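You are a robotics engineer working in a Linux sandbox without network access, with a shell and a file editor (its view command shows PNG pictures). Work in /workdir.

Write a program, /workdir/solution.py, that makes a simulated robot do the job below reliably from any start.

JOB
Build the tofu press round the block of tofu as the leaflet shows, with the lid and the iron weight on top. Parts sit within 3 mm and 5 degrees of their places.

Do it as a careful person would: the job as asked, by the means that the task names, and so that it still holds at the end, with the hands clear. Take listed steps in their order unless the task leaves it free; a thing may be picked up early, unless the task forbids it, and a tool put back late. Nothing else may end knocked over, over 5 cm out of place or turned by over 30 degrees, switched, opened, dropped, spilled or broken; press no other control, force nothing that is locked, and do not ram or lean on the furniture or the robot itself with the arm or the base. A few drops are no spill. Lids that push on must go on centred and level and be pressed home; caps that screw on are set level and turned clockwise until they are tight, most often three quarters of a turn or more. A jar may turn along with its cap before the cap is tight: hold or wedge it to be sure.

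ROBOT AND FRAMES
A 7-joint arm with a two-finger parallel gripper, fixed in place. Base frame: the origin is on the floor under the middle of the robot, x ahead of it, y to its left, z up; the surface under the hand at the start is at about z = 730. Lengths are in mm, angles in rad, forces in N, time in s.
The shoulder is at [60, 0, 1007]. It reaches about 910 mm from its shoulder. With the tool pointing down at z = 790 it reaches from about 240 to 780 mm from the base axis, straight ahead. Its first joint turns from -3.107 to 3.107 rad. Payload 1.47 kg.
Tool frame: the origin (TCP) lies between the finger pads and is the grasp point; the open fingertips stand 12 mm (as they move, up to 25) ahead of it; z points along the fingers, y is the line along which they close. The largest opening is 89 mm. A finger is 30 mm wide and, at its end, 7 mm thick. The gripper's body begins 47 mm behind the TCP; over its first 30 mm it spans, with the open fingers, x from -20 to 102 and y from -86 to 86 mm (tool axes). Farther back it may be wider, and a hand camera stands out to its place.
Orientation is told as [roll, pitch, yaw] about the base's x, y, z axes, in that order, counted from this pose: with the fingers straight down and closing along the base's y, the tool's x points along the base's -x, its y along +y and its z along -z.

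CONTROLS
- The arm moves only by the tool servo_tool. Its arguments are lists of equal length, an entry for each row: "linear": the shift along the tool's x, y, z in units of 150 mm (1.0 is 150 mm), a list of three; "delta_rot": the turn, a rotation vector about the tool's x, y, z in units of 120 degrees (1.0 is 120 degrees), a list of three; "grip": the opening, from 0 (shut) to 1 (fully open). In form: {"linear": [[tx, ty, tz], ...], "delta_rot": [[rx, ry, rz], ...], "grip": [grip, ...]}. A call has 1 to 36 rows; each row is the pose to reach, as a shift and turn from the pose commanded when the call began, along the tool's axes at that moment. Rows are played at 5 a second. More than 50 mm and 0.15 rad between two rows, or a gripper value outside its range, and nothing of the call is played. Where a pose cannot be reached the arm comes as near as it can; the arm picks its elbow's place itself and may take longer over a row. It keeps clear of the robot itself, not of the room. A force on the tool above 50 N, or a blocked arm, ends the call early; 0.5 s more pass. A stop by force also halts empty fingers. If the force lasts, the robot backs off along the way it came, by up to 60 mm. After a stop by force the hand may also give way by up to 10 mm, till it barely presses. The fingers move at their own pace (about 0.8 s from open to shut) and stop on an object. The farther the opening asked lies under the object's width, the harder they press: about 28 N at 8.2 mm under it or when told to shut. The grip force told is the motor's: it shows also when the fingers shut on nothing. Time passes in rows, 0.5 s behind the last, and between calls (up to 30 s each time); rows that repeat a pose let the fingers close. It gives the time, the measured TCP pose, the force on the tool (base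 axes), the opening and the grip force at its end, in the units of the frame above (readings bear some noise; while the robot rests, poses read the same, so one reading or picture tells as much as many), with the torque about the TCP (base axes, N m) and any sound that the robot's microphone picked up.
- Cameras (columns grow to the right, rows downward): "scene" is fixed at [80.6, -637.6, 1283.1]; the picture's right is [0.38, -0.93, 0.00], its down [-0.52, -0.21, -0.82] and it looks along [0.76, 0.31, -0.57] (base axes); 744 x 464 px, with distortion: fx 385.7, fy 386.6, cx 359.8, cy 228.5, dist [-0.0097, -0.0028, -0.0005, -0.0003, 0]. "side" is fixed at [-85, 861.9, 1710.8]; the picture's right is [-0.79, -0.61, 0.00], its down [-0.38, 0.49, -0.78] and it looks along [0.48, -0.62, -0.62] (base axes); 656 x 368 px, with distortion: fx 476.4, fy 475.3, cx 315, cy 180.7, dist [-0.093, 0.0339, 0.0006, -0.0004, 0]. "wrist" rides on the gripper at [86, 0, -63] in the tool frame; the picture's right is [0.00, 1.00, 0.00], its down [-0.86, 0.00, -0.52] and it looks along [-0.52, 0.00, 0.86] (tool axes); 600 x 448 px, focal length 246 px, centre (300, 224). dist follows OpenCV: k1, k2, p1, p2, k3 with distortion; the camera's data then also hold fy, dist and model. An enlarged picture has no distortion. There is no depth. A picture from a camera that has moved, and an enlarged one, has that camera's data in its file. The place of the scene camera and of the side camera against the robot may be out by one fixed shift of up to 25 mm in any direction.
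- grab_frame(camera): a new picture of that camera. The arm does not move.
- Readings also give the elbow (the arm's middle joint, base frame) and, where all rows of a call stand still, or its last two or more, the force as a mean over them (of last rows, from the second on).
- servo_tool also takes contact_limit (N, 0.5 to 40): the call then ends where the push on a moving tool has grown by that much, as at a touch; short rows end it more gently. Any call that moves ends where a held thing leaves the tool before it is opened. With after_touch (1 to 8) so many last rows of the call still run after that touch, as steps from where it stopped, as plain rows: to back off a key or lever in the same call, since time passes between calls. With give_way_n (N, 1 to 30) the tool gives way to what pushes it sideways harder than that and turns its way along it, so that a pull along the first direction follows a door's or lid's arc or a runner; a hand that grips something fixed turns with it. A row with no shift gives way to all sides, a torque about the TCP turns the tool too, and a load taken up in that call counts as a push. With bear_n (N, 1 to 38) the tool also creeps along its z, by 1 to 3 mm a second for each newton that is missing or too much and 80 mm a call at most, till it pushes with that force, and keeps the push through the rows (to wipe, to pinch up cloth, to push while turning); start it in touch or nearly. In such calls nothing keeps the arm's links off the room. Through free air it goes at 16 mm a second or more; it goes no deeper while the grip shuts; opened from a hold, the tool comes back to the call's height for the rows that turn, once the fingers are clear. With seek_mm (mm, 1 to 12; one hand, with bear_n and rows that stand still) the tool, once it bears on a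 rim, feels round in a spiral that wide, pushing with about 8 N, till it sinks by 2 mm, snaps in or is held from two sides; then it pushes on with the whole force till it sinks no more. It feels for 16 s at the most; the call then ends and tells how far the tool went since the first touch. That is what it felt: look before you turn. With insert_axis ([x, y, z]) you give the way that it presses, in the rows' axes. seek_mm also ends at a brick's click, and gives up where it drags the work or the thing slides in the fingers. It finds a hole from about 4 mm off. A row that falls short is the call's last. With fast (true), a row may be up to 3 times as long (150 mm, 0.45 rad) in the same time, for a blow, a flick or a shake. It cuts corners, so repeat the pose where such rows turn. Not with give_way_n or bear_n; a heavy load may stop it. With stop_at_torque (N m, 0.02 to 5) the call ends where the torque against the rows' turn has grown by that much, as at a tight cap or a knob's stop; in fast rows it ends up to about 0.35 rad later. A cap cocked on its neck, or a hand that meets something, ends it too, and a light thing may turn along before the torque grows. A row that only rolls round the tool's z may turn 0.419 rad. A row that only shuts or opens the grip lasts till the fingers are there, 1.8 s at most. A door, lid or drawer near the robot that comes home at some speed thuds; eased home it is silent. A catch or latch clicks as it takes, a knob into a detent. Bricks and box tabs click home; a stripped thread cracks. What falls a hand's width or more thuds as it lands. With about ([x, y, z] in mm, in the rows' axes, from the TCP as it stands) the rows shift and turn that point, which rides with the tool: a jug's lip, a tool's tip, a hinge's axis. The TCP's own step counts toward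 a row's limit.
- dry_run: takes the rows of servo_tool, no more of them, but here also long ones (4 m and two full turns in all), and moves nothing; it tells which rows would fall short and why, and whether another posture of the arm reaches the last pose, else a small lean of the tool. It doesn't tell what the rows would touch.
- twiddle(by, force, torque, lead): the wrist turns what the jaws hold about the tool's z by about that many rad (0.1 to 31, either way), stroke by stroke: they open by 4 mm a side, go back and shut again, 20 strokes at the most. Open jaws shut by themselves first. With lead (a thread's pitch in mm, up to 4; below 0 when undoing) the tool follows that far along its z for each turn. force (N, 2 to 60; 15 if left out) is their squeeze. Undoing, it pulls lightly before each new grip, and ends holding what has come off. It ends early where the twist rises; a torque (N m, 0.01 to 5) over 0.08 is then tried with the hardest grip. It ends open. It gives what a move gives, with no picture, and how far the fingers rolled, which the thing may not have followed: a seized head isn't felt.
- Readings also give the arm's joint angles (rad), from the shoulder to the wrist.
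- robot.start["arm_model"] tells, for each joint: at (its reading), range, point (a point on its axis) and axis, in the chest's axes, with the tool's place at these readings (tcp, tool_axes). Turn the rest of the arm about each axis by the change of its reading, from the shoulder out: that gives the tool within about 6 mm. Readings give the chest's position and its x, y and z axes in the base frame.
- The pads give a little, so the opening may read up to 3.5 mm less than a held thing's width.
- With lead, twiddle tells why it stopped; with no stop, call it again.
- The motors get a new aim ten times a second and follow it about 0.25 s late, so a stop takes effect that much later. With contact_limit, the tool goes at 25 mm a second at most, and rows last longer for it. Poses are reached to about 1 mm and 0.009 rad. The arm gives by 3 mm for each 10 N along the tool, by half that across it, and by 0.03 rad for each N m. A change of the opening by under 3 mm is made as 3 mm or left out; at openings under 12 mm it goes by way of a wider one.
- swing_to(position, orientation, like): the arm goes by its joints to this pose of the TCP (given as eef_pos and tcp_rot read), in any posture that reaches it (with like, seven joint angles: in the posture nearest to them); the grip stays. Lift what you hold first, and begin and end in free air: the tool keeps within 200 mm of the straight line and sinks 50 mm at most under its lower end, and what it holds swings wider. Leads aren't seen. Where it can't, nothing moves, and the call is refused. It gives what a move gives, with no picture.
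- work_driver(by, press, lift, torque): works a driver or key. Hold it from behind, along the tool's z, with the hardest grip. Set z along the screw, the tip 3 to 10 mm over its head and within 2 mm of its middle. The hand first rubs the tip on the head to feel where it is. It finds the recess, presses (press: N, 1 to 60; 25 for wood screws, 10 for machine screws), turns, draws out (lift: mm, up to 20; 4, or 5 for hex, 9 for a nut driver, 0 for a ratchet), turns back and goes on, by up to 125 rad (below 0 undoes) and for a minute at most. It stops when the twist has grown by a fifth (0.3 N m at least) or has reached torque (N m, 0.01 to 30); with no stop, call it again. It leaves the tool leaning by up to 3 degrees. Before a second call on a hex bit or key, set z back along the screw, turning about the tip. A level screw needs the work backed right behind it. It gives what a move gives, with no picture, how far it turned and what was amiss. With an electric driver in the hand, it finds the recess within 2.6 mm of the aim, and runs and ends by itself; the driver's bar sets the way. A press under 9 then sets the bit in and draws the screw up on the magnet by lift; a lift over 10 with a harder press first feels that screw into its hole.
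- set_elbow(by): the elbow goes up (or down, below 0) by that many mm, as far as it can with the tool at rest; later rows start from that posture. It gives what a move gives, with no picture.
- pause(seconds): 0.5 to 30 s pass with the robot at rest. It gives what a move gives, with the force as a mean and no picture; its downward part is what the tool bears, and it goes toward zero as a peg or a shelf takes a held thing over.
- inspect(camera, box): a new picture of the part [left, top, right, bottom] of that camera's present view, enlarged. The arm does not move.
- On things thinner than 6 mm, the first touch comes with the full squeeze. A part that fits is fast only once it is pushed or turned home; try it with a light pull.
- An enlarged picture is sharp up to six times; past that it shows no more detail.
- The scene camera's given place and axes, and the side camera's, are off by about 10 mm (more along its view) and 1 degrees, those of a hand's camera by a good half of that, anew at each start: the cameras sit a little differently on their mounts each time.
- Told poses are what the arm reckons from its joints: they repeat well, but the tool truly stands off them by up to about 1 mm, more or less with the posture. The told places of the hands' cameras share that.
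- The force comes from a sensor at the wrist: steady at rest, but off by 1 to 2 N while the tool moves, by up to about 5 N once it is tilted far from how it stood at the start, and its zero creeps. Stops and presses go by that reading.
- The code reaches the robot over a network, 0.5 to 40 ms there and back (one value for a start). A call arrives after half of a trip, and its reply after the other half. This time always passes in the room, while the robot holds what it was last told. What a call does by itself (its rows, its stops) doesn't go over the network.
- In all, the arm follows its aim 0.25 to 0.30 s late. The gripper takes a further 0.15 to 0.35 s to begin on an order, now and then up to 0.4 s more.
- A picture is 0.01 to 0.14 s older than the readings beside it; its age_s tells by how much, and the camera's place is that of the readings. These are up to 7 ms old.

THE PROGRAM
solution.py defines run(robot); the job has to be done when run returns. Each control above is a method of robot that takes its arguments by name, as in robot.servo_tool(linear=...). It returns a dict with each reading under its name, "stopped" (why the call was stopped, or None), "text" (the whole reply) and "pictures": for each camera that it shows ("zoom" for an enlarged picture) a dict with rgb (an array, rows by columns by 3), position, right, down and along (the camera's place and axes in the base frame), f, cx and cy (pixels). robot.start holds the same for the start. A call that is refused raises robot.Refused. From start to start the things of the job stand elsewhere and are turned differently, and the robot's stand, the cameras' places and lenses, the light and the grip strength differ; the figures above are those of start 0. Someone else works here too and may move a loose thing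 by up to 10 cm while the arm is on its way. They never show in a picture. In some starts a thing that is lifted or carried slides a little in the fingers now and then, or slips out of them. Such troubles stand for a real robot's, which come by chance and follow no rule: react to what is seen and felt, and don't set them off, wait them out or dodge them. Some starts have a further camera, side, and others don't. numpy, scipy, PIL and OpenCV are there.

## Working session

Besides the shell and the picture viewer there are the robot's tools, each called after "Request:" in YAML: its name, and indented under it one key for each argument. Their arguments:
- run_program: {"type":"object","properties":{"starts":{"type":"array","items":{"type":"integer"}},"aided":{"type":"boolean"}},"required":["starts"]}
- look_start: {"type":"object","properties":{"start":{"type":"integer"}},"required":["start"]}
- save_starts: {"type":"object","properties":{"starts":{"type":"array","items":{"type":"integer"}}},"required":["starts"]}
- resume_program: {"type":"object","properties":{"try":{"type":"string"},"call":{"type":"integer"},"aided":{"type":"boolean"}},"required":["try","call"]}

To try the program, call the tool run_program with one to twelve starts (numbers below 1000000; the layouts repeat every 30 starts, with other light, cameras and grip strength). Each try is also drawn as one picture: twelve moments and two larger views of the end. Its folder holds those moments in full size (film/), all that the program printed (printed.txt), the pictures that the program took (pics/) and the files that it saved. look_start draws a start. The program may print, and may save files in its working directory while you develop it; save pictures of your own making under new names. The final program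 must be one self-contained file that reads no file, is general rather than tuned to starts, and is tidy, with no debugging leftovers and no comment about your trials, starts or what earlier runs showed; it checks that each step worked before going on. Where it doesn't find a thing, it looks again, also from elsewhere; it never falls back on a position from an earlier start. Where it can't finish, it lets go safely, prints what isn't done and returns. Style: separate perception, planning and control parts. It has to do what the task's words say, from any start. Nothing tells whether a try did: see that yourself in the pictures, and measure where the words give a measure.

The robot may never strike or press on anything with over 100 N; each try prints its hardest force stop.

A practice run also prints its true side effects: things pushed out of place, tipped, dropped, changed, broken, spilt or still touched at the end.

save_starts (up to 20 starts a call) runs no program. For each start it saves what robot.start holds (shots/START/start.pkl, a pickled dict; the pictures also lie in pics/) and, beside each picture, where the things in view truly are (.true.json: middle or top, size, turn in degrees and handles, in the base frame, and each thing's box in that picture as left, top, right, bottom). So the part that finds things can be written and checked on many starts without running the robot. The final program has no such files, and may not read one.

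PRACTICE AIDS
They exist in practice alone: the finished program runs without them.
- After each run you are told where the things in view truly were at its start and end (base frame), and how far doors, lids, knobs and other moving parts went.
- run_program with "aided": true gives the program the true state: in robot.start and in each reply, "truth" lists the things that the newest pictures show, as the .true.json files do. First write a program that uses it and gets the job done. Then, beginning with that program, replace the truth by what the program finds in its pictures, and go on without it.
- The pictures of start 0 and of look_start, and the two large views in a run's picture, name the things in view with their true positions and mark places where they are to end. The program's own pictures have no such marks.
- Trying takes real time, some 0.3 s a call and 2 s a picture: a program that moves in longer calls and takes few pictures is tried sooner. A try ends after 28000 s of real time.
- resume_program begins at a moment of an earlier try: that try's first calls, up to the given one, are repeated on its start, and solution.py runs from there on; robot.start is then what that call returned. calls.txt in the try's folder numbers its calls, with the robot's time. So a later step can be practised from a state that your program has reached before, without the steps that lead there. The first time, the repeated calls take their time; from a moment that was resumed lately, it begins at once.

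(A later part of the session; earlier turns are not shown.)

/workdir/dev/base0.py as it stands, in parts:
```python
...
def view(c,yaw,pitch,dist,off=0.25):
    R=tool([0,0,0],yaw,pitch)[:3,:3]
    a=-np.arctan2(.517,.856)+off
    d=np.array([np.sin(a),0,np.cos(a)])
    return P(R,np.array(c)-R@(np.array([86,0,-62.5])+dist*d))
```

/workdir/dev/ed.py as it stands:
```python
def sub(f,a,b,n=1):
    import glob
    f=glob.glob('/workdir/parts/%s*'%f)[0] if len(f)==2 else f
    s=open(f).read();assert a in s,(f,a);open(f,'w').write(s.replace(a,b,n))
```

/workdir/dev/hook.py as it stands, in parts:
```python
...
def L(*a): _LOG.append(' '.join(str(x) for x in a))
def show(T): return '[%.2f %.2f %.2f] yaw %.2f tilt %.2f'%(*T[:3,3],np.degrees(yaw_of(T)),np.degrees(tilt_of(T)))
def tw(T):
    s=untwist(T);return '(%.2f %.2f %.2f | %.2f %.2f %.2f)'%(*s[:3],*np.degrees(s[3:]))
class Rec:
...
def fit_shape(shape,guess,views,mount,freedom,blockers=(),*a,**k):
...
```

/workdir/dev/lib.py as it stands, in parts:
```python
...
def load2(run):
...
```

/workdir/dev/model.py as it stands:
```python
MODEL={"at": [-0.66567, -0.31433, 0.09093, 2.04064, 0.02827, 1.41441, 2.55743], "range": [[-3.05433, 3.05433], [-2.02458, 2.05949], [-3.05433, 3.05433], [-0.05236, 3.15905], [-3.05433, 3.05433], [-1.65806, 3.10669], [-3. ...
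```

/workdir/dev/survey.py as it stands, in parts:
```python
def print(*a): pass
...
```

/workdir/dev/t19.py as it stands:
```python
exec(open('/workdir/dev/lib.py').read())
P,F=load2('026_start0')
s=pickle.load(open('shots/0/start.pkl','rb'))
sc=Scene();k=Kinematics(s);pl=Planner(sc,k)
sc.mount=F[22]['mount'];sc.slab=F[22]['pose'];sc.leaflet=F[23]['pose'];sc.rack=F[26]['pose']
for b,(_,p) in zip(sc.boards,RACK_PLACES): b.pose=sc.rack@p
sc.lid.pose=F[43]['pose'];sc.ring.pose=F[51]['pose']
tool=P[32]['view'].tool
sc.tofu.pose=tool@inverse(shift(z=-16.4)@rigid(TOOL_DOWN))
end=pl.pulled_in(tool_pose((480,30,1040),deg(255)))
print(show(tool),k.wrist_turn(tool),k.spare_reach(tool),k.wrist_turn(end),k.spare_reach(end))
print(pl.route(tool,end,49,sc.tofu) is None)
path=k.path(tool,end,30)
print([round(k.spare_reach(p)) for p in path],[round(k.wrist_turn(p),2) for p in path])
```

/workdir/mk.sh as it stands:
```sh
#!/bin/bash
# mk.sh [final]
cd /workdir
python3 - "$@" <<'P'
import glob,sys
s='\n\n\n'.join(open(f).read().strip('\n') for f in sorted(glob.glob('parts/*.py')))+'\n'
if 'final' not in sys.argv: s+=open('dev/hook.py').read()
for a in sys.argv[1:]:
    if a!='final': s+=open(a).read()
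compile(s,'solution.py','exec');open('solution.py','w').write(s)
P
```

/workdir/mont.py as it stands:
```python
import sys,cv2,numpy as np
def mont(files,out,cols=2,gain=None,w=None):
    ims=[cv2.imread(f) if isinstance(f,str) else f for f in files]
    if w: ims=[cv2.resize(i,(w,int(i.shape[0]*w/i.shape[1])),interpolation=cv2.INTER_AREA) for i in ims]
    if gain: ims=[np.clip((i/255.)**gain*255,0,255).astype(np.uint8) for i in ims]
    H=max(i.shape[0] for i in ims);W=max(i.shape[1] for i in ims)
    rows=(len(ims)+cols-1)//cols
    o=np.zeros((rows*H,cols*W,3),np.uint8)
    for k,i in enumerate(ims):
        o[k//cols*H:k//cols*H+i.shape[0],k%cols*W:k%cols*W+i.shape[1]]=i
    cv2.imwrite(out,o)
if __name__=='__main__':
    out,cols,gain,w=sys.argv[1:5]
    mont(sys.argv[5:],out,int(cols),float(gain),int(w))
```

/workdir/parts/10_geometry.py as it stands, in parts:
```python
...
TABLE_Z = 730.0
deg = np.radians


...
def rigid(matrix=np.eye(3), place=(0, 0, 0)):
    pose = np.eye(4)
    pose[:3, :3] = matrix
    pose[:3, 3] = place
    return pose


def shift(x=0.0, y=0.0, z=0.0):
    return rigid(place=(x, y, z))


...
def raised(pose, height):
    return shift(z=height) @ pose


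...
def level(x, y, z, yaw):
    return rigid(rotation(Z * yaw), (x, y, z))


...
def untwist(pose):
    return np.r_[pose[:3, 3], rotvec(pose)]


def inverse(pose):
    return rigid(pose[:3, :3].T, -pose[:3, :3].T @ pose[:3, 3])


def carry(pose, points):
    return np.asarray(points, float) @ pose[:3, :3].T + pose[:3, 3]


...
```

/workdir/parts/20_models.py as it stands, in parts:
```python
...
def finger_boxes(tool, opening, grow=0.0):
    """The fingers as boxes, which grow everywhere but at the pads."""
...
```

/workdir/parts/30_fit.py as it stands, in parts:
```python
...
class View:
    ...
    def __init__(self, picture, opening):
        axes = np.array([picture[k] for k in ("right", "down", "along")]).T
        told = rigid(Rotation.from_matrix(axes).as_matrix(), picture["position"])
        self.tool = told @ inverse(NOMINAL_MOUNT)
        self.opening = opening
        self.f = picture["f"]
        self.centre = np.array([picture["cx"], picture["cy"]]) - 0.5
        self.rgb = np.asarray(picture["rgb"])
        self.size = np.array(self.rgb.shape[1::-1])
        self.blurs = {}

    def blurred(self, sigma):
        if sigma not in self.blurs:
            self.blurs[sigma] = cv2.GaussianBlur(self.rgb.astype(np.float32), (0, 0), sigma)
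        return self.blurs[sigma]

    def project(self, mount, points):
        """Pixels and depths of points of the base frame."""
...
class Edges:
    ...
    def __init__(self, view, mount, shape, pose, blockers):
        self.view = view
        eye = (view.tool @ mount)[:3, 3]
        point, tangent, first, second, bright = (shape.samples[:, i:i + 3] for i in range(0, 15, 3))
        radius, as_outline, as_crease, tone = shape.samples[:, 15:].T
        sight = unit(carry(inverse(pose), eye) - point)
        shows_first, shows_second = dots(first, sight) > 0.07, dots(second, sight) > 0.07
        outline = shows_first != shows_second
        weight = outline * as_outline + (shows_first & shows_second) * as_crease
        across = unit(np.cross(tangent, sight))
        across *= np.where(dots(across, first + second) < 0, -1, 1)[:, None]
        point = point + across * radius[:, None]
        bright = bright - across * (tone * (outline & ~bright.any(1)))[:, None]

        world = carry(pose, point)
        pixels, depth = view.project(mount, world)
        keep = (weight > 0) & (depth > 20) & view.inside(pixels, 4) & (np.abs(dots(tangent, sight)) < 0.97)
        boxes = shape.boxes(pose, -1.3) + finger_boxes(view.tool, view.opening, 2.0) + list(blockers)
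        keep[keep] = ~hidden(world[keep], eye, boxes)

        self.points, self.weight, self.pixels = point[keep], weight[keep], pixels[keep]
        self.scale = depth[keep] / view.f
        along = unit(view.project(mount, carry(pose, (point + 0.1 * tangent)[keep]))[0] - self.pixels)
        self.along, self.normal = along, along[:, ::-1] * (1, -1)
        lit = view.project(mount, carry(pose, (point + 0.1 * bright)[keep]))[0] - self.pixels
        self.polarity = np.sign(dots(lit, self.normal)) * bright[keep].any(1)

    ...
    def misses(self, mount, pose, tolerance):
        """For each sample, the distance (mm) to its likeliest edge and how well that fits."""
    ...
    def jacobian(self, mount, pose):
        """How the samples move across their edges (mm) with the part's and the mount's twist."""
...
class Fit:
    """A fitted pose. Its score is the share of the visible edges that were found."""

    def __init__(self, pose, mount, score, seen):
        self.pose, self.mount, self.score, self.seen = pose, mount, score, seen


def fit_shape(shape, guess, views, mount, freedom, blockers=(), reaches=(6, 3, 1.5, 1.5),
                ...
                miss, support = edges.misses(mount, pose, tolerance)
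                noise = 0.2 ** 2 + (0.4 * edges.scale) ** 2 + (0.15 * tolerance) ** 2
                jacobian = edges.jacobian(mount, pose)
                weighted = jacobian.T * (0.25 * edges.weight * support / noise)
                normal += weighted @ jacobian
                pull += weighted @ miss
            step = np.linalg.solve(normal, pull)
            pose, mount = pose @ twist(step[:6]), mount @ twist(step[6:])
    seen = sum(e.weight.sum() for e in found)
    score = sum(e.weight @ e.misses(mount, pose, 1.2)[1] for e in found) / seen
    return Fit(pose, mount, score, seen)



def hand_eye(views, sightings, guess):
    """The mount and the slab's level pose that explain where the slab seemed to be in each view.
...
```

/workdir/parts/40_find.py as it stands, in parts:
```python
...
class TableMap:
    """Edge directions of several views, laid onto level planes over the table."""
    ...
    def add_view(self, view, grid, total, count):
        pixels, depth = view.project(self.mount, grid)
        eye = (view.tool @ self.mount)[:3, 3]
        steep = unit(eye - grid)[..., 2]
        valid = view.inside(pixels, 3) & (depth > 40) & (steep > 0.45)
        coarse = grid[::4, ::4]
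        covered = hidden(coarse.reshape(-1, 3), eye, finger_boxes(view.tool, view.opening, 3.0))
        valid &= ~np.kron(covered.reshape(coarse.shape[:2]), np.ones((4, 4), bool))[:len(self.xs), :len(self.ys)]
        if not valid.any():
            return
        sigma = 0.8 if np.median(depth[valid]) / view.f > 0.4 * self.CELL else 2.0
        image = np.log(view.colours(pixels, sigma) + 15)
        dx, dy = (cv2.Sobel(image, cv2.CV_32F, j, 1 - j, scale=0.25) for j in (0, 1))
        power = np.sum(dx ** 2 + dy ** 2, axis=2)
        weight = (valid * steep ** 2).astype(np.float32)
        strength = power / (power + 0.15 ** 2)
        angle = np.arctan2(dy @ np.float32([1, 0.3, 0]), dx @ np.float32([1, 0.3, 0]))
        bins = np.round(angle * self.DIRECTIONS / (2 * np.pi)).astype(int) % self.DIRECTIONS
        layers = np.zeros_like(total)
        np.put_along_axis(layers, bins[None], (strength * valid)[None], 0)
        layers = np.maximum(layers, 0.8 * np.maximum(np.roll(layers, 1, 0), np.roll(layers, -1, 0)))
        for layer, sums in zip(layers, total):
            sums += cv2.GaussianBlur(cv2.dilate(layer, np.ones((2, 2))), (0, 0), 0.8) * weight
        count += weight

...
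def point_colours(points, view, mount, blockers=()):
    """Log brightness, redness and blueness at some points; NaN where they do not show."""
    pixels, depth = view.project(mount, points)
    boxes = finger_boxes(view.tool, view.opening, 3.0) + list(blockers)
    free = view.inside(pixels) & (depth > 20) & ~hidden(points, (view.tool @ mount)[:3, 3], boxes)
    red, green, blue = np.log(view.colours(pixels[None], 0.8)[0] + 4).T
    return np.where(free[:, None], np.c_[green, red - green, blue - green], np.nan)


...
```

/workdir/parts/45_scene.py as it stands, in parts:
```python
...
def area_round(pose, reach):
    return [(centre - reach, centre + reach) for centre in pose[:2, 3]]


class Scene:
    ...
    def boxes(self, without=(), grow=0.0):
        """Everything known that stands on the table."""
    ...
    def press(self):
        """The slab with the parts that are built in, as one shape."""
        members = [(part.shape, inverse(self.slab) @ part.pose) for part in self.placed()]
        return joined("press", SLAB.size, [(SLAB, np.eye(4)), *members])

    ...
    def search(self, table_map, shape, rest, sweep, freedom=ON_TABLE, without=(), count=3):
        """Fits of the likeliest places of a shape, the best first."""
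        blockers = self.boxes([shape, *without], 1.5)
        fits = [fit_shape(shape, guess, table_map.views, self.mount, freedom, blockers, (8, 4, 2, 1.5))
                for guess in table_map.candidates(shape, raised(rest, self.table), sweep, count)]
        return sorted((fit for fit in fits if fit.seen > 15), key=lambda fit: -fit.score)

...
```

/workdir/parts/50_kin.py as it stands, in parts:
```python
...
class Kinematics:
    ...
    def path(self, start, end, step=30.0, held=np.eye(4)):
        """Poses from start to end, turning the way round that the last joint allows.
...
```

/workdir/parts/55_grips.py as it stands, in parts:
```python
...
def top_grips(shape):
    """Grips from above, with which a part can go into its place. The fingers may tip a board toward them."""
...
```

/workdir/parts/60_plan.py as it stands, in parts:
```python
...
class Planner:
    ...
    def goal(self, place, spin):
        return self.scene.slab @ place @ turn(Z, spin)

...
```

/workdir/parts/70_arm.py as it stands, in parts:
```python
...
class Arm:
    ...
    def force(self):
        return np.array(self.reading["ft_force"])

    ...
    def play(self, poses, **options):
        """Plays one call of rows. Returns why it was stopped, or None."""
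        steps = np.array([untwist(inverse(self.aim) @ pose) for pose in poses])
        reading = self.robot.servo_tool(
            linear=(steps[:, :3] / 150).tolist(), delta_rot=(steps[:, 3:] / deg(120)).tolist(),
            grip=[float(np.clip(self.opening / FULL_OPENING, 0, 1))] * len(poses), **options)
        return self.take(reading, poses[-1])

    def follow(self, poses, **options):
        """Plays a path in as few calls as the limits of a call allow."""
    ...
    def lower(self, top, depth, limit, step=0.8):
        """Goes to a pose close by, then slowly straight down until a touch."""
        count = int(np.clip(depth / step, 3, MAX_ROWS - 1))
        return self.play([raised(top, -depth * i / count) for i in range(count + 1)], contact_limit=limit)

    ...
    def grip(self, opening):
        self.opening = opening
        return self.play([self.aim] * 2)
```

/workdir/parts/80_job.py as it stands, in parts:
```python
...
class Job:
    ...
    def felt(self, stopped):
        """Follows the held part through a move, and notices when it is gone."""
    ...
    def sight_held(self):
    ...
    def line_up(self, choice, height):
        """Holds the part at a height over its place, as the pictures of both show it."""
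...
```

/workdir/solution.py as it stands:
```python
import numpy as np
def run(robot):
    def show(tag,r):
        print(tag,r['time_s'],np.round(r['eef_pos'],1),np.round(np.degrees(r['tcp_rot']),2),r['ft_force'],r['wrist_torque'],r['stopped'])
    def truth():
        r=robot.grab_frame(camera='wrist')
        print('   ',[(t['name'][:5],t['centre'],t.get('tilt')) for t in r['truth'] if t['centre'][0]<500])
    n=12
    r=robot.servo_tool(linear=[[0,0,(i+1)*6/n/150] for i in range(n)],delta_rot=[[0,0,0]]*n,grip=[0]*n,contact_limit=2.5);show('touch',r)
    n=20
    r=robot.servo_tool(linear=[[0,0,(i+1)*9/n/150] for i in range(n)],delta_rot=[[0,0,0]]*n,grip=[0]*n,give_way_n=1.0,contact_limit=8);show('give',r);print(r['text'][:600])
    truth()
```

```bash
cd /workdir && cat > dev/x1.py <<'P'
import numpy as np
from scipy.spatial.transform import Rotation as Ro
TD=np.diag([-1.,1,-1])
def run(robot):
    st={'r':robot.pause(seconds=.7)}
    def pose(): return Ro.from_euler('xyz',st['r']['tcp_rot']).as_matrix()@TD,np.array(st['r']['eef_pos'])
    R0,p0=pose();yaw=np.radians(119.7);ax=np.array([np.cos(yaw),np.sin(yaw),0]);ay=np.cross([0,0,1],ax)
    p0=p0+1.3*ax-0.0*ay
    def mv(d,n,rv=(0,0,0),**k):
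        R,p=pose();d=R.T@np.array(d,float)
        st['r']=robot.servo_tool(linear=[list(d*(i+1)/n/150) for i in range(n)],delta_rot=[list(np.array(rv)*(i+1)/n/np.radians(120)) for i in range(n)],grip=[0]*n,**k);return st['r']
    def goto(p,dy):
        R,q=pose();T=Ro.from_rotvec([0,0,np.radians(dy)]).as_matrix()@R0
        mv(p-q,3,Ro.from_matrix(R.T@T).as_rotvec())
    def rel():
        R,p=pose();d=p-p0;return '(%.1f %.1f z%.1f y%.1f F%.1f%s)'%(d@ax,d@ay,p[2],np.degrees(Ro.from_matrix(R@R0.T).as_rotvec()[2]),st['r']['ft_force'][2],' S' if st['r']['stopped'] else '')
    for al,ac,dy in CASES:
        R,p=pose();mv([0,0,p0[2]-p[2]],4)
        goto(p0+al*ax+ac*ay,dy);goto(p0+al*ax+ac*ay,dy);o='%s %s'%((al,ac,dy),rel())
        o+=strategy(robot,mv,rel,pose,st)
        r=robot.grab_frame(camera='wrist')
        print(o,[(t['centre'],t.get('tilt')) for t in r['truth'] if t['centre'][0]<500 and 'long' in t['name']],[t['centre'] for t in r['truth'] if 'slab' in t['name'] or 'firm' in t['name']])
def strategy(robot,mv,rel,pose,st):
    mv([0,0,-4],3)
    mv([0,0,-9],20,give_way_n=1.0,contact_limit=6);o=rel()
    mv([0,0,831-pose()[1][2]],12,contact_limit=6);return o+rel()
CASES=[(0,0,0),(-1.5,0,0),(1.5,0,0),(0,1.3,0),(0,-1.3,0),(0,0,.8),(0,0,-.8),(-2.5,0,0),(2.5,0,0),(0,2.2,0),(0,-2.2,0),(1.2,1.2,0),(-1.2,-1.2,0)]
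P
cp dev/x1.py solution.py
```

```text
(no output)
```

Request:
resume_program:
  try: "026_start5"
  call: 152
  aided: true

```text
start 5: the program ran to its end; ended at 424 s after 92 calls; force stops 0; side effects: press side0 is still touched; picture: runs/028_start5/film.png
truly, at the start (base frame, mm): grooved stone slab middle [397.0, -15.0, 743.0], turned 120.0 degrees; firm tofu block middle [839.0, -363.0, 754.0], turned 124.0 degrees; long mould board middle [678.0, 247.0, 777.0], turned -106.0 degrees; short mould board middle [578.0, 277.0, 773.0], turned -106.0 degrees; long mould board middle [728.0, 233.0, 777.0], turned -106.0 degrees; short mould board middle [628.0, 262.0, 773.0], turned -106.0 degrees; pressing lid middle [745.0, -133.0, 765.0], turned -139.0 degrees; iron ring weight middle [607.0, 1.0, 745.0], turned 65.0 degrees; board holder middle [653.0, 255.0, 740.0], turned -106.0 degrees
truly, at the end (base frame, mm): grooved stone slab middle [397.0, -15.0, 743.0], turned 120.0 degrees; firm tofu block middle [397.0, -15.0, 780.0], turned 120.0 degrees; long mould board middle [429.0, 3.0, 791.0], turned 120.0 degrees; short mould board middle [578.0, 277.0, 773.0], turned -106.0 degrees; long mould board middle [728.0, 233.0, 777.0], turned -106.0 degrees; short mould board middle [628.0, 262.0, 773.0], turned -106.0 degrees; pressing lid middle [745.0, -133.0, 765.0], turned -139.0 degrees; iron ring weight middle [607.0, 1.0, 745.0], turned 65.0 degrees; blue tofu plate middle [555.0, -240.0, 734.0], turned -90.0 degrees; board holder middle [653.0, 255.0, 740.0], turned -106.0 degrees
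(0, 0, 0) (-0.1 -0.9 z845.6 y0.0 F-0.6)(-0.0 0.4 z837.7 y-0.1 F-0.4)(-0.7 0.2 z831.0 y-0.1 F-0.3) [([429.0, 3.0, 787.0], 0)] [[397.0, -15.0, 743.0], [397.0, -15.0, 780.0]]
(-1.5, 0, 0) (-2.3 0.5 z846.0 y0.4 F-0.8)(0.1 0.6 z836.4 y0.3 F0.2)(0.2 0.6 z836.0 y0.3 F0.1 S) [([429.0, 3.0, 792.0], 1)] [[397.0, -15.0, 743.0], [397.0, -15.0, 780.0]]
(1.5, 0, 0) (1.4 0.3 z846.7 y0.3 F-0.9)(1.3 0.5 z833.4 y0.3 F-0.7)(1.1 0.4 z831.5 y0.3 F0.2) [([428.0, 4.0, 787.0], 0)] [[397.0, -15.0, 743.0], [397.0, -15.0, 780.0]]
(0, 1.3, 0) (-0.2 0.7 z845.3 y0.3 F-0.8)(1.0 1.1 z834.8 y0.3 F-0.6)(0.7 1.1 z832.0 y0.3 F2.1) [([428.0, 3.0, 788.0], 1)] [[397.0, -15.0, 743.0], [397.0, -15.0, 780.0]]
(0, -1.3, 0) (-0.4 -0.9 z846.3 y0.3 F-0.7)(0.6 -0.1 z834.4 y0.3 F-0.5)(0.1 -0.1 z831.8 y0.3 F2.2) [([429.0, 3.0, 788.0], 1)] [[397.0, -15.0, 743.0], [397.0, -15.0, 780.0]]
(0, 0, 0.8) (-0.2 0.4 z845.8 y0.8 F-0.7)(-0.2 0.2 z833.9 y0.7 F-0.6)(-0.6 0.5 z831.3 y0.7 F1.5) [([429.0, 3.0, 787.0], 0)] [[397.0, -15.0, 743.0], [397.0, -15.0, 780.0]]
(0, 0, -0.8) (-0.1 -0.2 z846.4 y-0.8 F-0.9)(-0.7 0.9 z837.0 y-0.3 F1.5)(0.2 0.9 z835.0 y-0.1 F-0.5 S) [([429.0, 3.0, 791.0], 2)] [[397.0, -15.0, 743.0], [397.0, -15.0, 780.0]]
(-2.5, 0, 0) (-3.0 0.9 z846.2 y-0.1 F-0.9)(-1.6 0.9 z834.8 y-0.1 F-0.2)(-1.5 0.6 z834.6 y-0.1 F0.6 S) [([430.0, 1.0, 791.0], 3)] [[397.0, -15.0, 743.0], [397.0, -15.0, 780.0]]
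(2.5, 0, 0) (2.7 -0.7 z846.3 y0.4 F-0.9)(1.7 -0.3 z838.8 y0.4 F-0.2)(0.2 0.3 z831.2 y0.3 F2.7) [([429.0, 4.0, 788.0], 1)] [[397.0, -15.0, 743.0], [397.0, -15.0, 780.0]]
(0, 2.2, 0) (0.2 2.6 z846.3 y0.0 F-0.8)(-0.5 1.4 z835.6 y0.0 F1.6)(0.4 0.8 z833.9 y-0.0 F1.5 S) [([429.0, 3.0, 791.0], 2)] [[397.0, -15.0, 743.0], [397.0, -15.0, 780.0]]
(0, -2.2, 0) (0.2 -2.1 z845.8 y-0.0 F-0.9)(-0.8 -1.2 z840.0 y0.2 F-0.8)(-1.2 -0.5 z835.9 y0.2 F-0.2 S) [([430.0, 3.0, 793.0], 2)] [[397.0, -15.0, 743.0], [397.0, -15.0, 780.0]]
(1.2, 1.2, 0) (1.6 1.3 z846.0 y-0.3 F-0.8)(1.4 0.1 z834.5 y-0.1 F2.2)(1.5 0.1 z833.2 y-0.1 F-0.6 S) [([428.0, 4.0, 790.0], 2)] [[397.0, -15.0, 743.0], [397.0, -15.0, 780.0]]
(-1.2, -1.2, 0) (-1.4 -1.8 z845.3 y-0.1 F-1.0)(0.7 0.7 z834.7 y0.5 F1.9)(0.7 0.8 z833.6 y0.4 F0.5 S) [([429.0, 3.0, 791.0], 3)] [[397.0, -15.0, 743.0], [397.0, -15.0, 780.0]]
```

```bash
cd /workdir && python3 - <<'P'
exec(open('dev/ed.py').read())
sub('10','''def inverse(pose):
    return rigid(pose[:3, :3].T, -pose[:3, :3].T @ pose[:3, 3])


''','')
sub('10','deg = np.radians\n','deg, inverse = np.radians, np.linalg.inv\n')
# views know what hides the table
sub('30','''        self.blurs = {}

''','''        self.blurs = {}
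        self.load = []

    def covers(self, grow):
        """The boxes of the fingers, and of what they carry in a view of other things."""
        return finger_boxes(self.tool, self.opening, grow) + self.load

''')
sub('30','finger_boxes(view.tool, view.opening, 2.0)','view.covers(2.0)')
sub('40','finger_boxes(view.tool, view.opening, 3.0))','view.covers(3.0))')
sub('40','finger_boxes(view.tool, view.opening, 3.0) +','view.covers(3.0) +')
sub('30','''    return Fit(pose, mount, score, seen)



''','''    return Fit(pose, mount, score, seen)


''')
P
cat >> dev/t19.py <<'P'
V=[p['view'] for p in P[21:24]]
for v in V: v.load=TOFU.boxes(v.tool@inverse(shift(z=-16.4)@rigid(TOOL_DOWN)),3)
sc.tofu.pose=None
for vs in (V,V[2:],V[:2]):
  tm=TableMap(vs,sc.mount,area_round(F[22]['pose'],250))
  print([(round(f.score,2),round(f.seen),show(f.pose)) for f in sc.search(tm,sc.press(),shift(z=26),2*np.pi,without=[SLAB])])
V=[p['view'] for p in P[24:30]]
for v in V: v.load=TOFU.boxes(v.tool@inverse(shift(z=-16.4)@rigid(TOOL_DOWN)),3)
tm=TableMap(V,sc.mount)
print([(round(f.score,2),round(f.seen),show(f.pose)) for f in sc.search(tm,sc.press(),shift(z=26),2*np.pi,without=[SLAB])])
P
python3 dev/t19.py | tail -4
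```

```text
[(np.float64(0.68), 278, '[603.44 64.87 756.11] yaw -113.65 tilt 0.00'), (np.float64(0.26), 438, '[656.98 79.81 755.75] yaw 66.41 tilt 0.00'), (np.float64(0.25), 395, '[642.89 47.60 755.77] yaw -113.51 tilt 0.00')]
[(np.float64(0.7), 207, '[603.46 64.87 756.23] yaw -113.60 tilt 0.00'), (np.float64(0.45), 275, '[616.04 93.55 756.34] yaw -113.62 tilt 0.00'), (np.float64(0.27), 123, '[851.86 79.01 755.98] yaw 89.78 tilt 0.00')]
[(np.float64(0.63), 71, '[603.39 64.91 755.87] yaw 66.30 tilt 0.00'), (np.float64(0.29), 215, '[642.96 47.69 755.65] yaw -113.54 tilt 0.00'), (np.float64(0.13), 481, '[705.11 20.34 755.82] yaw 66.35 tilt 0.00')]
[(np.float64(0.69), 371, '[602.93 64.72 756.32] yaw -113.34 tilt 0.00'), (np.float64(0.25), 376, '[848.86 -9.87 755.37] yaw 90.91 tilt 0.00'), (np.float64(0.23), 257, '[686.26 261.53 756.56] yaw -120.38 tilt 0.00')]
```

```bash
cd /workdir && python3 - <<'P'
exec(open('dev/ed.py').read())
sub('30','''    seen = sum(e.weight.sum() for e in found)
    score = sum(e.weight @ e.misses(mount, pose, 1.2)[1] for e in found) / seen
    return Fit(pose, mount, score, seen)''','''    weights = np.vstack([e.weight[:, None] * np.c_[np.ones(len(e)), e.jacobian(mount, pose)[:, :2] ** 2] for e in found])
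    shares = np.concatenate([e.misses(mount, pose, 1.2)[1] for e in found]) @ weights / (weights.sum(0) + 1e-9)
    fit = Fit(pose, mount, shares[0], weights[:, 0].sum())
    fit.shares = shares
    return fit''')
P
cat > dev/t20.py <<'P'
exec(open('/workdir/dev/lib.py').read())
rng=np.random.default_rng(0)
good={};bad={}
for run in sys.argv[1:]:
    P,F=load2(run)
    for f in F:
        if f['who'] in('track_press','track') and f['score']>.5:
            key=(f['who'],f['name'],len(f['V'])>1)
            g=fit_shape(f['shape'],f['guess'],f['V'],f['mount'],f['freedom'],f['blockers'],*f['a'],**f['k'])
            good.setdefault(key,[]).append(g.shares)
            for _ in range(2):
                d=shift(rng.choice([-1,1])*rng.uniform(12,70),rng.uniform(-3,3))
                k=dict(f['k']);
                if 'anchor' in k: k['anchor']=k['anchor']@d
                g=fit_shape(f['shape'],f['guess']@d,f['V'],f['mount'],f['freedom'],f['blockers'],*f['a'],**k)
                if g.seen>0 and gap(g.pose,f['pose'])[0]>4: bad.setdefault(key,[]).append(g.shares)
    del P,F
for k in good:
    G=np.array(good[k]);B=np.array(bad.get(k,[[0,0,0]]))
    print(k,len(G),'good score',np.percentile(G[:,0],[0,10,50]).round(2),'least',np.percentile(G[:,1:].min(1),[0,10,50]).round(2),'| bad',len(B),np.percentile(B[:,0],[50,90,100]).round(2),np.percentile(B[:,1:].min(1),[50,90,100]).round(2))
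P
python3 dev/t20.py 026_start3 026_start5 025_start11 023_start0 022_start6
```

```text
Traceback (most recent call last):
  File "/workdir/dev/t20.py", line 5, in <module>
    P,F=load2(run)
        ~~~~~^^^^^
  File "<string>", line 45, in load2
IndexError: list index out of range
```

```bash
cd /workdir && ls runs/*/log.pkl; python3 dev/t20.py 026_start3 026_start5 023_start0 022_start6 022_start0
```

```text
runs/003_start9/log.pkl
runs/004_start17/log.pkl
runs/004_start8/log.pkl
runs/005_start0/log.pkl
runs/005_start1/log.pkl
runs/005_start10/log.pkl
runs/005_start12/log.pkl
runs/005_start13/log.pkl
runs/005_start18/log.pkl
runs/005_start3/log.pkl
runs/005_start4/log.pkl
runs/005_start5/log.pkl
runs/005_start7/log.pkl
runs/006_start0/log.pkl
runs/007_start0/log.pkl
runs/011_start0/log.pkl
runs/014_start0/log.pkl
runs/015_start0/log.pkl
runs/015_start1/log.pkl
runs/015_start2/log.pkl
runs/015_start4/log.pkl
runs/022_start0/log.pkl
runs/022_start11/log.pkl
runs/022_start14/log.pkl
runs/022_start6/log.pkl
runs/026_start0/log.pkl
runs/026_start18/log.pkl
runs/026_start3/log.pkl
runs/026_start5/log.pklTraceback (most recent call last):
  File "/workdir/dev/t20.py", line 5, in <module>
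    P,F=load2(run)
        ~~~~~^^^^^
  File "<string>", line 45, in load2
IndexError: list index out of range
```

```bash
cd /workdir && python3 dev/t20.py 026_start3 026_start5 022_start6 022_start0 022_start14 022_start11 015_start1 015_start2 015_start4; df -h /workdir | tail -1
```

```text
/dev/vda        252G  2.4G   79G   3% /Traceback (most recent call last):
  File "/workdir/dev/t20.py", line 9, in <module>
    g=fit_shape(f['shape'],f['guess'],f['V'],f['mount'],f['freedom'],f['blockers'],*f['a'],**f['k'])
  File "/workdir/parts/30_fit.py", line 154, in fit_shape
    found = [e for e in (Edges(v, mount, shape, pose, blockers) for v in views) if len(e) >= 6]
                        ^^^^^^^^^^^^^^^^^^^^^^^^^^^^^^^^^^^^^^^^^^^^^^^^^^^^^^^
  File "/workdir/parts/30_fit.py", line 154, in <genexpr>
    found = [e for e in (Edges(v, mount, shape, pose, blockers) for v in views) if len(e) >= 6]
                         ~~~~~^^^^^^^^^^^^^^^^^^^^^^^^^^^^^^^^^
  File "/workdir/parts/30_fit.py", line 85, in __init__
    boxes = shape.boxes(pose, -1.3) + view.covers(2.0) + list(blockers)
            ~~~~~~~~~~~^^^^^^^^^^^^
  File "/workdir/parts/20_models.py", line 77, in boxes
    return [(pose @ place, half + grow) for place, half in self.solids]
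             ~~~~~^~~~~~~
ValueError: matmul: Input operand 1 has a mismatch in its core dimension 0, with gufunc signature (n?,k),(k,m?)->(n?,m?) (size 3 is different from 4)
```

```bash
cd /workdir && python3 dev/t20.py 026_start3 026_start5 022_start6 022_start0 022_start14 022_start11
```

```text
('track', 'tofu', True) 3 good score [0.84 0.86 0.94] least [0.83 0.85 0.91] | bad 6 [0.47 0.53 0.55] [0.04 0.05 0.05]
('track', 'lid', True) 6 good score [0.67 0.67 0.68] least [0.59 0.59 0.65] | bad 12 [0.29 0.38 0.39] [0.08 0.12 0.17]
('track', 'ring weight', True) 4 good score [0.69 0.69 0.72] least [0.67 0.67 0.68] | bad 8 [0.15 0.2  0.21] [0.13 0.18 0.18]
('track', 'tofu', False) 23 good score [0.69 0.87 0.98] least [0.64 0.85 0.98] | bad 45 [0.56 0.68 0.72] [0.04 0.2  0.44]
('track_press', 'press', False) 148 good score [0.55 0.72 0.8 ] least [0.47 0.68 0.77] | bad 293 [0.37 0.55 0.81] [0.13 0.43 0.76]
('track', 'long board', False) 35 good score [0.76 0.85 0.9 ] least [0.63 0.74 0.88] | bad 70 [0.62 0.7  0.73] [0.18 0.38 0.45]
('track', 'short board', False) 24 good score [0.84 0.86 0.97] least [0.82 0.85 0.95] | bad 44 [0.76 0.87 0.9 ] [0.07 0.53 0.74]
('track', 'lid', False) 11 good score [0.85 0.87 0.9 ] least [0.77 0.84 0.9 ] | bad 22 [0.39 0.52 0.61] [0.16 0.29 0.54]
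('track', 'ring weight', False) 15 good score [0.8  0.81 0.86] least [0.77 0.79 0.82] | bad 29 [0.2  0.35 0.62] [0.15 0.29 0.49]
```

```bash
cd /workdir && python3 - <<'P'
s=open('dev/t20.py').read()
s=s.replace("good.setdefault(key,[]).append(g.shares)","good.setdefault(key,[]).append(g.shares)\n            if g.shares.min()<.62: print('lowgood',run,[x is f for x in F].index(True),key,g.shares,round(g.seen))")
s=s.replace("bad.setdefault(key,[]).append(g.shares)","bad.setdefault(key,[]).append(g.shares);g.shares.min()>.5 and print('highbad',run,[x is f for x in F].index(True),key,g.shares,round(g.seen),'d',round(d[0,3]),untwist(inverse(f['pose'])@g.pose)[:3].round(1))")
open('dev/t20.py','w').write(s)
P
python3 dev/t20.py 026_start3 026_start5 022_start6 022_start0 022_start14 022_start11 | grep -v "^('" | cut -c1-150
```

```text
highbad 026_start3 59 ('track_press', 'press', False) [0.812 0.762 0.863] 31 d 17 [18.  -0.   0.5]
highbad 026_start3 68 ('track_press', 'press', False) [0.524 0.541 0.587] 101 d -48 [-47.    0.1   0.3]
highbad 026_start3 72 ('track_press', 'press', False) [0.661 0.537 0.737] 107 d 19 [18.3 -0.1  0.5]
highbad 026_start3 109 ('track', 'short board', False) [0.824 0.536 0.895] 80 d -14 [-8.4  0.   1. ]
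highbad 026_start3 121 ('track', 'short board', False) [0.683 0.502 0.733] 132 d 51 [21.  -0.  -0.2]
highbad 026_start3 123 ('track', 'short board', False) [0.87  0.547 0.954] 81 d -17 [-10.8   0.   -0.4]
highbad 026_start3 124 ('track', 'short board', False) [0.763 0.887 0.741] 85 d -12 [-10.8  -0.1   8.3]
lowgood 026_start5 42 ('track', 'lid', True) [0.678 0.594 0.714] 398
lowgood 026_start5 43 ('track', 'lid', True) [0.674 0.591 0.711] 398
highbad 026_start5 89 ('track_press', 'press', False) [0.556 0.549 0.661] 91 d -48 [-44.9  -0.    0.5]
highbad 026_start5 89 ('track_press', 'press', False) [0.556 0.549 0.66 ] 91 d -46 [-44.9  -0.    0.5]
highbad 026_start5 192 ('track', 'short board', False) [0.894 0.69  0.91 ] 82 d -13 [-7.5  0.2  6.1]
highbad 022_start0 80 ('track_press', 'press', False) [0.513 0.721 0.522] 87 d 42 [44.1 -0.   0.3]
highbad 022_start14 58 ('track_press', 'press', False) [0.814 0.749 0.866] 38 d -17 [-18.1  -0.2   0.5]
highbad 022_start14 81 ('track_press', 'press', False) [0.67  0.55  0.724] 148 d -13 [-11.1   0.   -0.2]
highbad 022_start14 83 ('track_press', 'press', False) [0.579 0.602 0.639] 115 d 36 [31.3 -0.   0.3]
highbad 022_start14 114 ('track_press', 'press', False) [0.588 0.633 0.645] 110 d 33 [31.4 -0.   0.3]
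highbad 022_start14 116 ('track_press', 'press', False) [0.694 0.679 0.683] 125 d -17 [-18.   -1.1   1.9]
highbad 022_start14 116 ('track_press', 'press', False) [0.555 0.621 0.554] 145 d 29 [31.4 -1.2  2.2]
highbad 022_start14 121 ('track_press', 'press', False) [0.557 0.618 0.598] 118 d 32 [31.3 -0.1  0.4]
highbad 022_start14 123 ('track_press', 'press', False) [0.534 0.63  0.516] 130 d 34 [31.1 -1.1  2.1]
highbad 022_start14 126 ('track_press', 'press', False) [0.55  0.55  0.626] 116 d 29 [31.4 -0.   0.5]
highbad 022_start14 128 ('track_press', 'press', False) [0.57  0.636 0.614] 112 d 33 [31.2 -0.   0.3]
lowgood 022_start14 156 ('track_press', 'press', False) [0.606 0.563 0.654] 337
lowgood 022_start14 166 ('track_press', 'press', False) [0.617 0.6   0.647] 328
lowgood 022_start14 168 ('track_press', 'press', False) [0.621 0.603 0.653] 328
lowgood 022_start14 173 ('track_press', 'press', False) [0.586 0.603 0.531] 311
lowgood 022_start14 175 ('track_press', 'press', False) [0.55  0.589 0.469] 314
lowgood 022_start14 177 ('track_press', 'press', False) [0.558 0.594 0.48 ] 313
lowgood 022_start14 179 ('track_press', 'press', False) [0.584 0.58  0.54 ] 314
lowgood 022_start14 181 ('track_press', 'press', False) [0.55  0.584 0.474] 311
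lowgood 022_start14 183 ('track_press', 'press', False) [0.591 0.579 0.549] 315
lowgood 022_start14 185 ('track_press', 'press', False) [0.555 0.588 0.48 ] 313
highbad 022_start11 58 ('track_press', 'press', False) [0.788 0.752 0.82 ] 37 d 18 [18.   0.   0.2]
highbad 022_start11 66 ('track_press', 'press', False) [0.559 0.7   0.549] 138 d -32 [-31.7   0.3   0.4]
highbad 022_start11 70 ('track_press', 'press', False) [0.602 0.714 0.613] 155 d -31 [-31.7  -0.   -1.5]
highbad 022_start11 77 ('track_press', 'press', False) [0.662 0.716 0.701] 156 d -35 [-31.6  -0.   -1.5]
highbad 022_start11 79 ('track_press', 'press', False) [0.61  0.711 0.622] 157 d -33 [-31.9  -0.   -0.7]
highbad 022_start11 125 ('track', 'short board', False) [0.838 0.565 0.921] 81 d -16 [-16.2   0.1   0.2]
highbad 022_start11 127 ('track', 'lid', False) [0.606 0.514 0.673] 51 d -66 [-66.   -0.   -0.1]
highbad 022_start11 127 ('track', 'lid', False) [0.553 0.536 0.557] 56 d -61 [-66.2   7.8 -10.1]
```

```bash
cd /workdir && python3 - <<'P'
exec(open('dev/ed.py').read())
sub('30','''    fit = Fit(pose, mount, shares[0], weights[:, 0].sum())
    fit.shares = shares
    return fit''','''    return Fit(pose, mount, min(shares[0], 0.15 + shares[1:].min()), weights[:, 0].sum())''')
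sub('30','''    """A fitted pose. Its score is the share of the visible edges that were found."""
''','''    """A fitted pose.

    Its score is the share of the visible edges that were found, or less if those
    that fix it lengthways or sideways are missing.
    """
''')
P
cat > dev/mkseat.py <<'P'
"""mkseat.py RUN CALL : writes dev/seat_state.py with the scene as it was at that call"""
exec(open('/workdir/dev/lib.py').read())
P,F=load2(sys.argv[1]);n=int(sys.argv[2])
F=[f for f in F if P[f['views'][-1]]['n']<=n]
last=lambda who,name=None:[f for f in F if f['who']==who and name in(None,f['name'])][-1]
p=last('track_press');t=last('track')
lit=lambda a:'np.array(%r)'%np.asarray(a).tolist()
o=open('dev/model.py').read()+'\nS_MOUNT=%s\nS_SLAB=%s\nS_TABLE=%r\n'%(lit(p['mount']),lit(p['pose']),float(last('calibrate')['pose'][2,3]-26))
open('dev/seat_state.py','w').write(o)
P
python3 dev/mkseat.py 026_start5 152
cat > dev/seat_test.py <<'P'

def resumed_job(robot):
    start=dict(robot.grab_frame(camera='wrist'));start['arm_model']=MODEL;start['chest position']=[0,0,1007.1]
    rec=Rec(robot);rec.start=start;job=Job(rec);sc=job.scene
    sc.mount,sc.slab,sc.table=S_MOUNT,S_SLAB,S_TABLE
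    for i,p in enumerate(sc.parts): p.pose=level(600+50*i,500,800,0)
    sc.tofu.place=sc.tofu.places[0];sc.tofu.pose=sc.slab@sc.tofu.place
    return job
def run(robot):
  try:
    job=resumed_job(robot);sc=job.scene;arm=job.arm
    job.part=part=sc.boards[0];job.grip=[g for g in top_grips(LONG) if g.cost==0][0];job.holding=True;arm.opening=0
    job.grasp=job.grip.pose;part.pose=arm.pose@inverse(job.grasp);job.sight_held()
    choice=min(itertools.product(part.places,TWO_WAYS),key=lambda c:sum(gap(job.planner.goal(*c),part.pose)))
    for case in CASES:
        L('=====',case)
        job.line_up(choice,14);goal=job.planner.goal(*choice)
        off=goal@level(case[0]+1.3,case[1],0,deg(case[2]))
        o=trial(job,off)
        job.sight_held();d=untwist(inverse(goal@shift(z=-78))@part.pose@shift(z=-78))
        tr=[(t['centre'],t.get('tilt')) for t in _PICS[-1]['truth'] if t['centre'][0]<500 and 'long' in t['name']]
        print(case,o,np.r_[d[:3],np.degrees(d[3:])].round(1),tr,'grasp',tw(job.grasp@rigid(TOOL_DOWN)))
        arm.follow(arm.kinematics.path(arm.aim,raised(arm.aim,13),5))
  except Exception: print(traceback.format_exc()[-900:])
  finally: open('log.txt','w').write('\n'.join(_LOG))
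def over(job,goal,h):
    foot=-Z*78;miss=carry(goal,foot)-carry(job.part.pose,foot);arm=job.arm
    return rigid(goal[:3,:3]@job.grasp[:3,:3],arm.pose[:3,3]+miss+Z*h)
def trial(job,goal):
    arm=job.arm;top=over(job,goal,9.5);home=raised(top,-9.5)
    arm.play([top]*2)
    n=30
    rows=[shift(*(r*np.array([np.cos(a),np.sin(a),0])))@top for a,r in zip(np.arange(n)*2*np.pi/8,np.interp(np.arange(n),[0,12,22,n-3],[0.3,1.8,1.8,0]))]
    st=arm.play(rows,bear_n=BEAR);o='z%.1f F%s %s'%(arm.pose[2,3]-home[2,3],arm.force.round(1),(st or '')[:20])
    arm.aim=arm.pose
    st=arm.lower(arm.aim,max(1.5,arm.pose[2,3]-home[2,3]+2.5),6.0);o+=' | z%.1f'%(arm.pose[2,3]-home[2,3])
    job.felt(None);return o
BEAR=2.5
CASES=[(0,0,0),(-1.5,0,0),(1.5,0,0),(0,1.3,0),(0,-1.3,0),(0,0,.8),(0,0,-.8),(-2.5,0,0),(2.5,0,0),(0,2.2,0),(0,-2.2,0),(1.2,1.2,0),(-1.2,-1.2,0)]
P
./mk.sh dev/seat_state.py dev/seat_test.py
```

```text
(no output)
```

Request:
resume_program:
  try: "026_start5"
  call: 152
  aided: true

```text
start 5: the program ran to its end; ended at 266 s after 1 calls; force stops 0; side effects: press side0 is still touched; picture: runs/029_start5/film.png
truly, at the start (base frame, mm): grooved stone slab middle [397.0, -15.0, 743.0], turned 120.0 degrees; firm tofu block middle [839.0, -363.0, 754.0], turned 124.0 degrees; long mould board middle [678.0, 247.0, 777.0], turned -106.0 degrees; short mould board middle [578.0, 277.0, 773.0], turned -106.0 degrees; long mould board middle [728.0, 233.0, 777.0], turned -106.0 degrees; short mould board middle [628.0, 262.0, 773.0], turned -106.0 degrees; pressing lid middle [745.0, -133.0, 765.0], turned -139.0 degrees; iron ring weight middle [607.0, 1.0, 745.0], turned 65.0 degrees; board holder middle [653.0, 255.0, 740.0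], turned -106.0 degrees
truly, at the end (base frame, mm): grooved stone slab middle [397.0, -15.0, 743.0], turned 120.0 degrees; firm tofu block middle [397.0, -15.0, 780.0], turned 120.0 degrees; long mould board middle [430.0, 2.0, 802.0], turned 119.0 degrees; short mould board middle [578.0, 277.0, 773.0], turned -106.0 degrees; long mould board middle [728.0, 233.0, 777.0], turned -106.0 degrees; short mould board middle [628.0, 262.0, 773.0], turned -106.0 degrees; pressing lid middle [745.0, -133.0, 765.0], turned -139.0 degrees; iron ring weight middle [607.0, 1.0, 745.0], turned 65.0 degrees; blue tofu plate middle [555.0, -240.0, 734.0], turned -90.0 degrees; board holder middle [653.0, 255.0, 740.0], turned -106.0 degrees
Traceback (most recent call last):
  File "solution.py", line 1916, in run
    job=resumed_job(robot);sc=job.scene;arm=job.arm
  File "solution.py", line 1909, in resumed_job
    rec=Rec(robot);rec.start=start;job=Job(rec);sc=job.scene
                                       ~~~^^^^^
  File "solution.py", line 1513, in __init__
    self.arm = Arm(robot)
               ~~~^^^^^^^
  File "solution.py", line 1391, in __init__
    self.first_view = self.note(View(robot.start["pictures"]["wrist"], self.width))
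                                                                       ^^^^^^^^^^
  File "solution.py", line 1396, in width
    return self.reading["width"]
           ~~~~~~~~~~~~^^^^^^^^^
KeyError: 'width'
```

```bash
cd /workdir && sed -i "s/start=dict(robot.grab_frame(camera='wrist'));/start=dict(robot.pause(seconds=.5));start['pictures']=robot.grab_frame(camera='wrist')['pictures'];/" dev/seat_test.py && ./mk.sh dev/seat_state.py dev/seat_test.py
```

```text
(no output)
```

Request:
resume_program:
  try: "026_start5"
  call: 152
  aided: true

```text
start 5: the program ran to its end; ended at 267 s after 3 calls; force stops 0; side effects: press side0 is still touched; picture: runs/030_start5/film.png
truly, at the start (base frame, mm): grooved stone slab middle [397.0, -15.0, 743.0], turned 120.0 degrees; firm tofu block middle [839.0, -363.0, 754.0], turned 124.0 degrees; long mould board middle [678.0, 247.0, 777.0], turned -106.0 degrees; short mould board middle [578.0, 277.0, 773.0], turned -106.0 degrees; long mould board middle [728.0, 233.0, 777.0], turned -106.0 degrees; short mould board middle [628.0, 262.0, 773.0], turned -106.0 degrees; pressing lid middle [745.0, -133.0, 765.0], turned -139.0 degrees; iron ring weight middle [607.0, 1.0, 745.0], turned 65.0 degrees; board holder middle [653.0, 255.0, 740.0], turned -106.0 degrees
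truly, at the end (base frame, mm): grooved stone slab middle [397.0, -15.0, 743.0], turned 120.0 degrees; firm tofu block middle [397.0, -15.0, 780.0], turned 120.0 degrees; long mould board middle [430.0, 2.0, 802.0], turned 119.0 degrees; short mould board middle [578.0, 277.0, 773.0], turned -106.0 degrees; long mould board middle [728.0, 233.0, 777.0], turned -106.0 degrees; short mould board middle [628.0, 262.0, 773.0], turned -106.0 degrees; pressing lid middle [745.0, -133.0, 765.0], turned -139.0 degrees; iron ring weight middle [607.0, 1.0, 745.0], turned 65.0 degrees; blue tofu plate middle [555.0, -240.0, 734.0], turned -90.0 degrees; board holder middle [653.0, 255.0, 740.0], turned -106.0 degrees
Traceback (most recent call last):
  File "solution.py", line 1918, in run
    job.grasp=job.grip.pose;part.pose=arm.pose@inverse(job.grasp);job.sight_held()
                                                                  ~~~~~~~~~~~~~~^^
  File "solution.py", line 1634, in sight_held
    fit = self.scene.track_held(part, view, self.grip)
  File "solution.py", line 809, in track_held
    fit = fit_shape(model, guess, [view], self.mount, freedom, self.boxes([part], 1.0), (6, 3, 1.5, 1.5))
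  File "solution.py", line 1870, in fit_shape
    if who=='track_held' and getattr(_fs,'last',0)==views[0].idx and f.score<=_fs.best+.02: return f
                                                                              ^^^^^^^^
AttributeError: 'function' object has no attribute 'best'
```

```bash
cd /workdir && sed -i "s/getattr(_fs,'last',0)==/getattr(_fs,'last',-9)==/" dev/hook.py && ./mk.sh dev/seat_state.py dev/seat_test.py
```

```text
(no output)
```

Request:
resume_program:
  try: "026_start5"
  call: 152
  aided: true

```text
start 5: the program ran to its end; ended at 457 s after 137 calls; force stops 0; side effects: press side0 is still touched; picture: runs/031_start5/film.png
truly, at the start (base frame, mm): grooved stone slab middle [397.0, -15.0, 743.0], turned 120.0 degrees; firm tofu block middle [839.0, -363.0, 754.0], turned 124.0 degrees; long mould board middle [678.0, 247.0, 777.0], turned -106.0 degrees; short mould board middle [578.0, 277.0, 773.0], turned -106.0 degrees; long mould board middle [728.0, 233.0, 777.0], turned -106.0 degrees; short mould board middle [628.0, 262.0, 773.0], turned -106.0 degrees; pressing lid middle [745.0, -133.0, 765.0], turned -139.0 degrees; iron ring weight middle [607.0, 1.0, 745.0], turned 65.0 degrees; board holder middle [653.0, 255.0, 740.0], turned -106.0 degrees
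truly, at the end (base frame, mm): grooved stone slab middle [397.0, -15.0, 743.0], turned 120.0 degrees; firm tofu block middle [397.0, -15.0, 780.0], turned 120.0 degrees; long mould board middle [429.0, 3.0, 800.0], turned 120.0 degrees; short mould board middle [578.0, 277.0, 773.0], turned -106.0 degrees; long mould board middle [728.0, 233.0, 777.0], turned -106.0 degrees; short mould board middle [628.0, 262.0, 773.0], turned -106.0 degrees; pressing lid middle [745.0, -133.0, 765.0], turned -139.0 degrees; iron ring weight middle [607.0, 1.0, 745.0], turned 65.0 degrees; blue tofu plate middle [555.0, -240.0, 734.0], turned -90.0 degrees; board holder middle [653.0, 255.0, 740.0], turned -106.0 degrees
(0, 0, 0) z-0.3 F[-0.7 -0.3  2.8]  | z-0.3 [ 1.4 -0.   0.   0.1  0.1  0.1] [([429.0, 4.0, 787.0], 0)] grasp (0.49 -0.02 6.45 | -0.10 -0.34 0.05)
(-1.5, 0, 0) z-0.1 F[-0.5  0.2  2.6]  | z-0.1 [-0.1  0.2 -0.1  0.1  0.3  0.2] [([429.0, 3.0, 787.0], 0)] grasp (0.41 -0.03 6.34 | -0.11 -0.48 0.04)
(1.5, 0, 0) z-0.2 F[ 1.  -2.6  1.7]  | z-0.3 [ 0.9  0.3  0.2 -0.   0.5 -0.3] [([428.0, 4.0, 787.0], 0)] grasp (0.43 0.01 6.28 | -0.16 -0.52 -0.08)
(0, 1.3, 0) z-0.3 F[ 1.9 -1.9  2.2]  | z-0.3 [ 1.3  0.8  0.4 -0.2  0.5 -0. ] [([428.0, 4.0, 787.0], 0)] grasp (0.27 -0.03 6.17 | -0.04 -1.29 0.07)
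(0, -1.3, 0) z0.1 F[ 0.9 -2.7  1.6]  | z-0.0 [ 0.8 -0.3  0.4  0.6  0.5 -0.1] [([429.0, 5.0, 787.0], 1)] grasp (-0.04 0.05 6.03 | -0.19 -2.46 0.02)
(0, 0, 0.8) z5.1 F[ 0.1 -2.4  2.3]  | z4.5 [ 6.1  0.2  3.9  0.  -2.5  0.4] [([427.0, 7.0, 791.0], 3)] grasp (0.67 0.05 6.14 | -0.10 -0.39 0.19)
(0, 0, -0.8) z-0.0 F[ 0.2 -1.3  2. ]  | z-0.0 [ 1.5  0.4  0.   0.   0.1 -0.3] [([428.0, 4.0, 787.0], 0)] grasp (0.68 0.02 6.06 | -0.14 -0.34 -0.08)
(-2.5, 0, 0) z-0.4 F[-2.4  3.   3.6]  | z-0.4 [-0.2 -0.2 -0.   0.1  0.3 -0.1] [([429.0, 3.0, 787.0], 0)] grasp (0.62 -0.00 5.97 | -0.15 -0.37 0.05)
(2.5, 0, 0) z3.7 F[ 0.1 -0.5  2.5]  | z3.7 [ 6.8 -0.1  3.9  0.  -2.7  0. ] [([427.0, 7.0, 791.0], 3)] grasp (1.61 -0.05 5.71 | -0.10 2.18 -0.05)
(0, 2.2, 0) z-0.4 F[1.  0.2 2.5]  | z-0.4 [ 0.2  1.4 -0.2 -0.1  0.1 -0.1] [([428.0, 3.0, 787.0], 0)] grasp (1.51 -0.07 5.60 | -0.09 1.94 -0.05)
(0, -2.2, 0) z-0.2 F[-1.4 -0.6  2.4]  | z-0.2 [ 1.4 -0.7 -0.1  0.2  0.1 -0. ] [([429.0, 4.0, 787.0], 1)] grasp (1.54 0.06 5.65 | -0.13 2.00 -0.06)
(1.2, 1.2, 0) z-0.4 F[1.  0.3 2.5]  | z-0.4 [ 1.6 -0.1 -0.3 -0.2  0.2  0.2] [([428.0, 4.0, 787.0], 0)] grasp (1.55 -0.04 5.52 | -0.05 1.90 0.04)
(-1.2, -1.2, 0) z-0.2 F[-0.6 -0.4  2.3]  | z-0.2 [-0.  -0.5 -0.3 -0.   0.1 -0. ] [([430.0, 3.0, 787.0], 0)] grasp (1.35 0.00 5.48 | -0.13 1.64 -0.06)
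```

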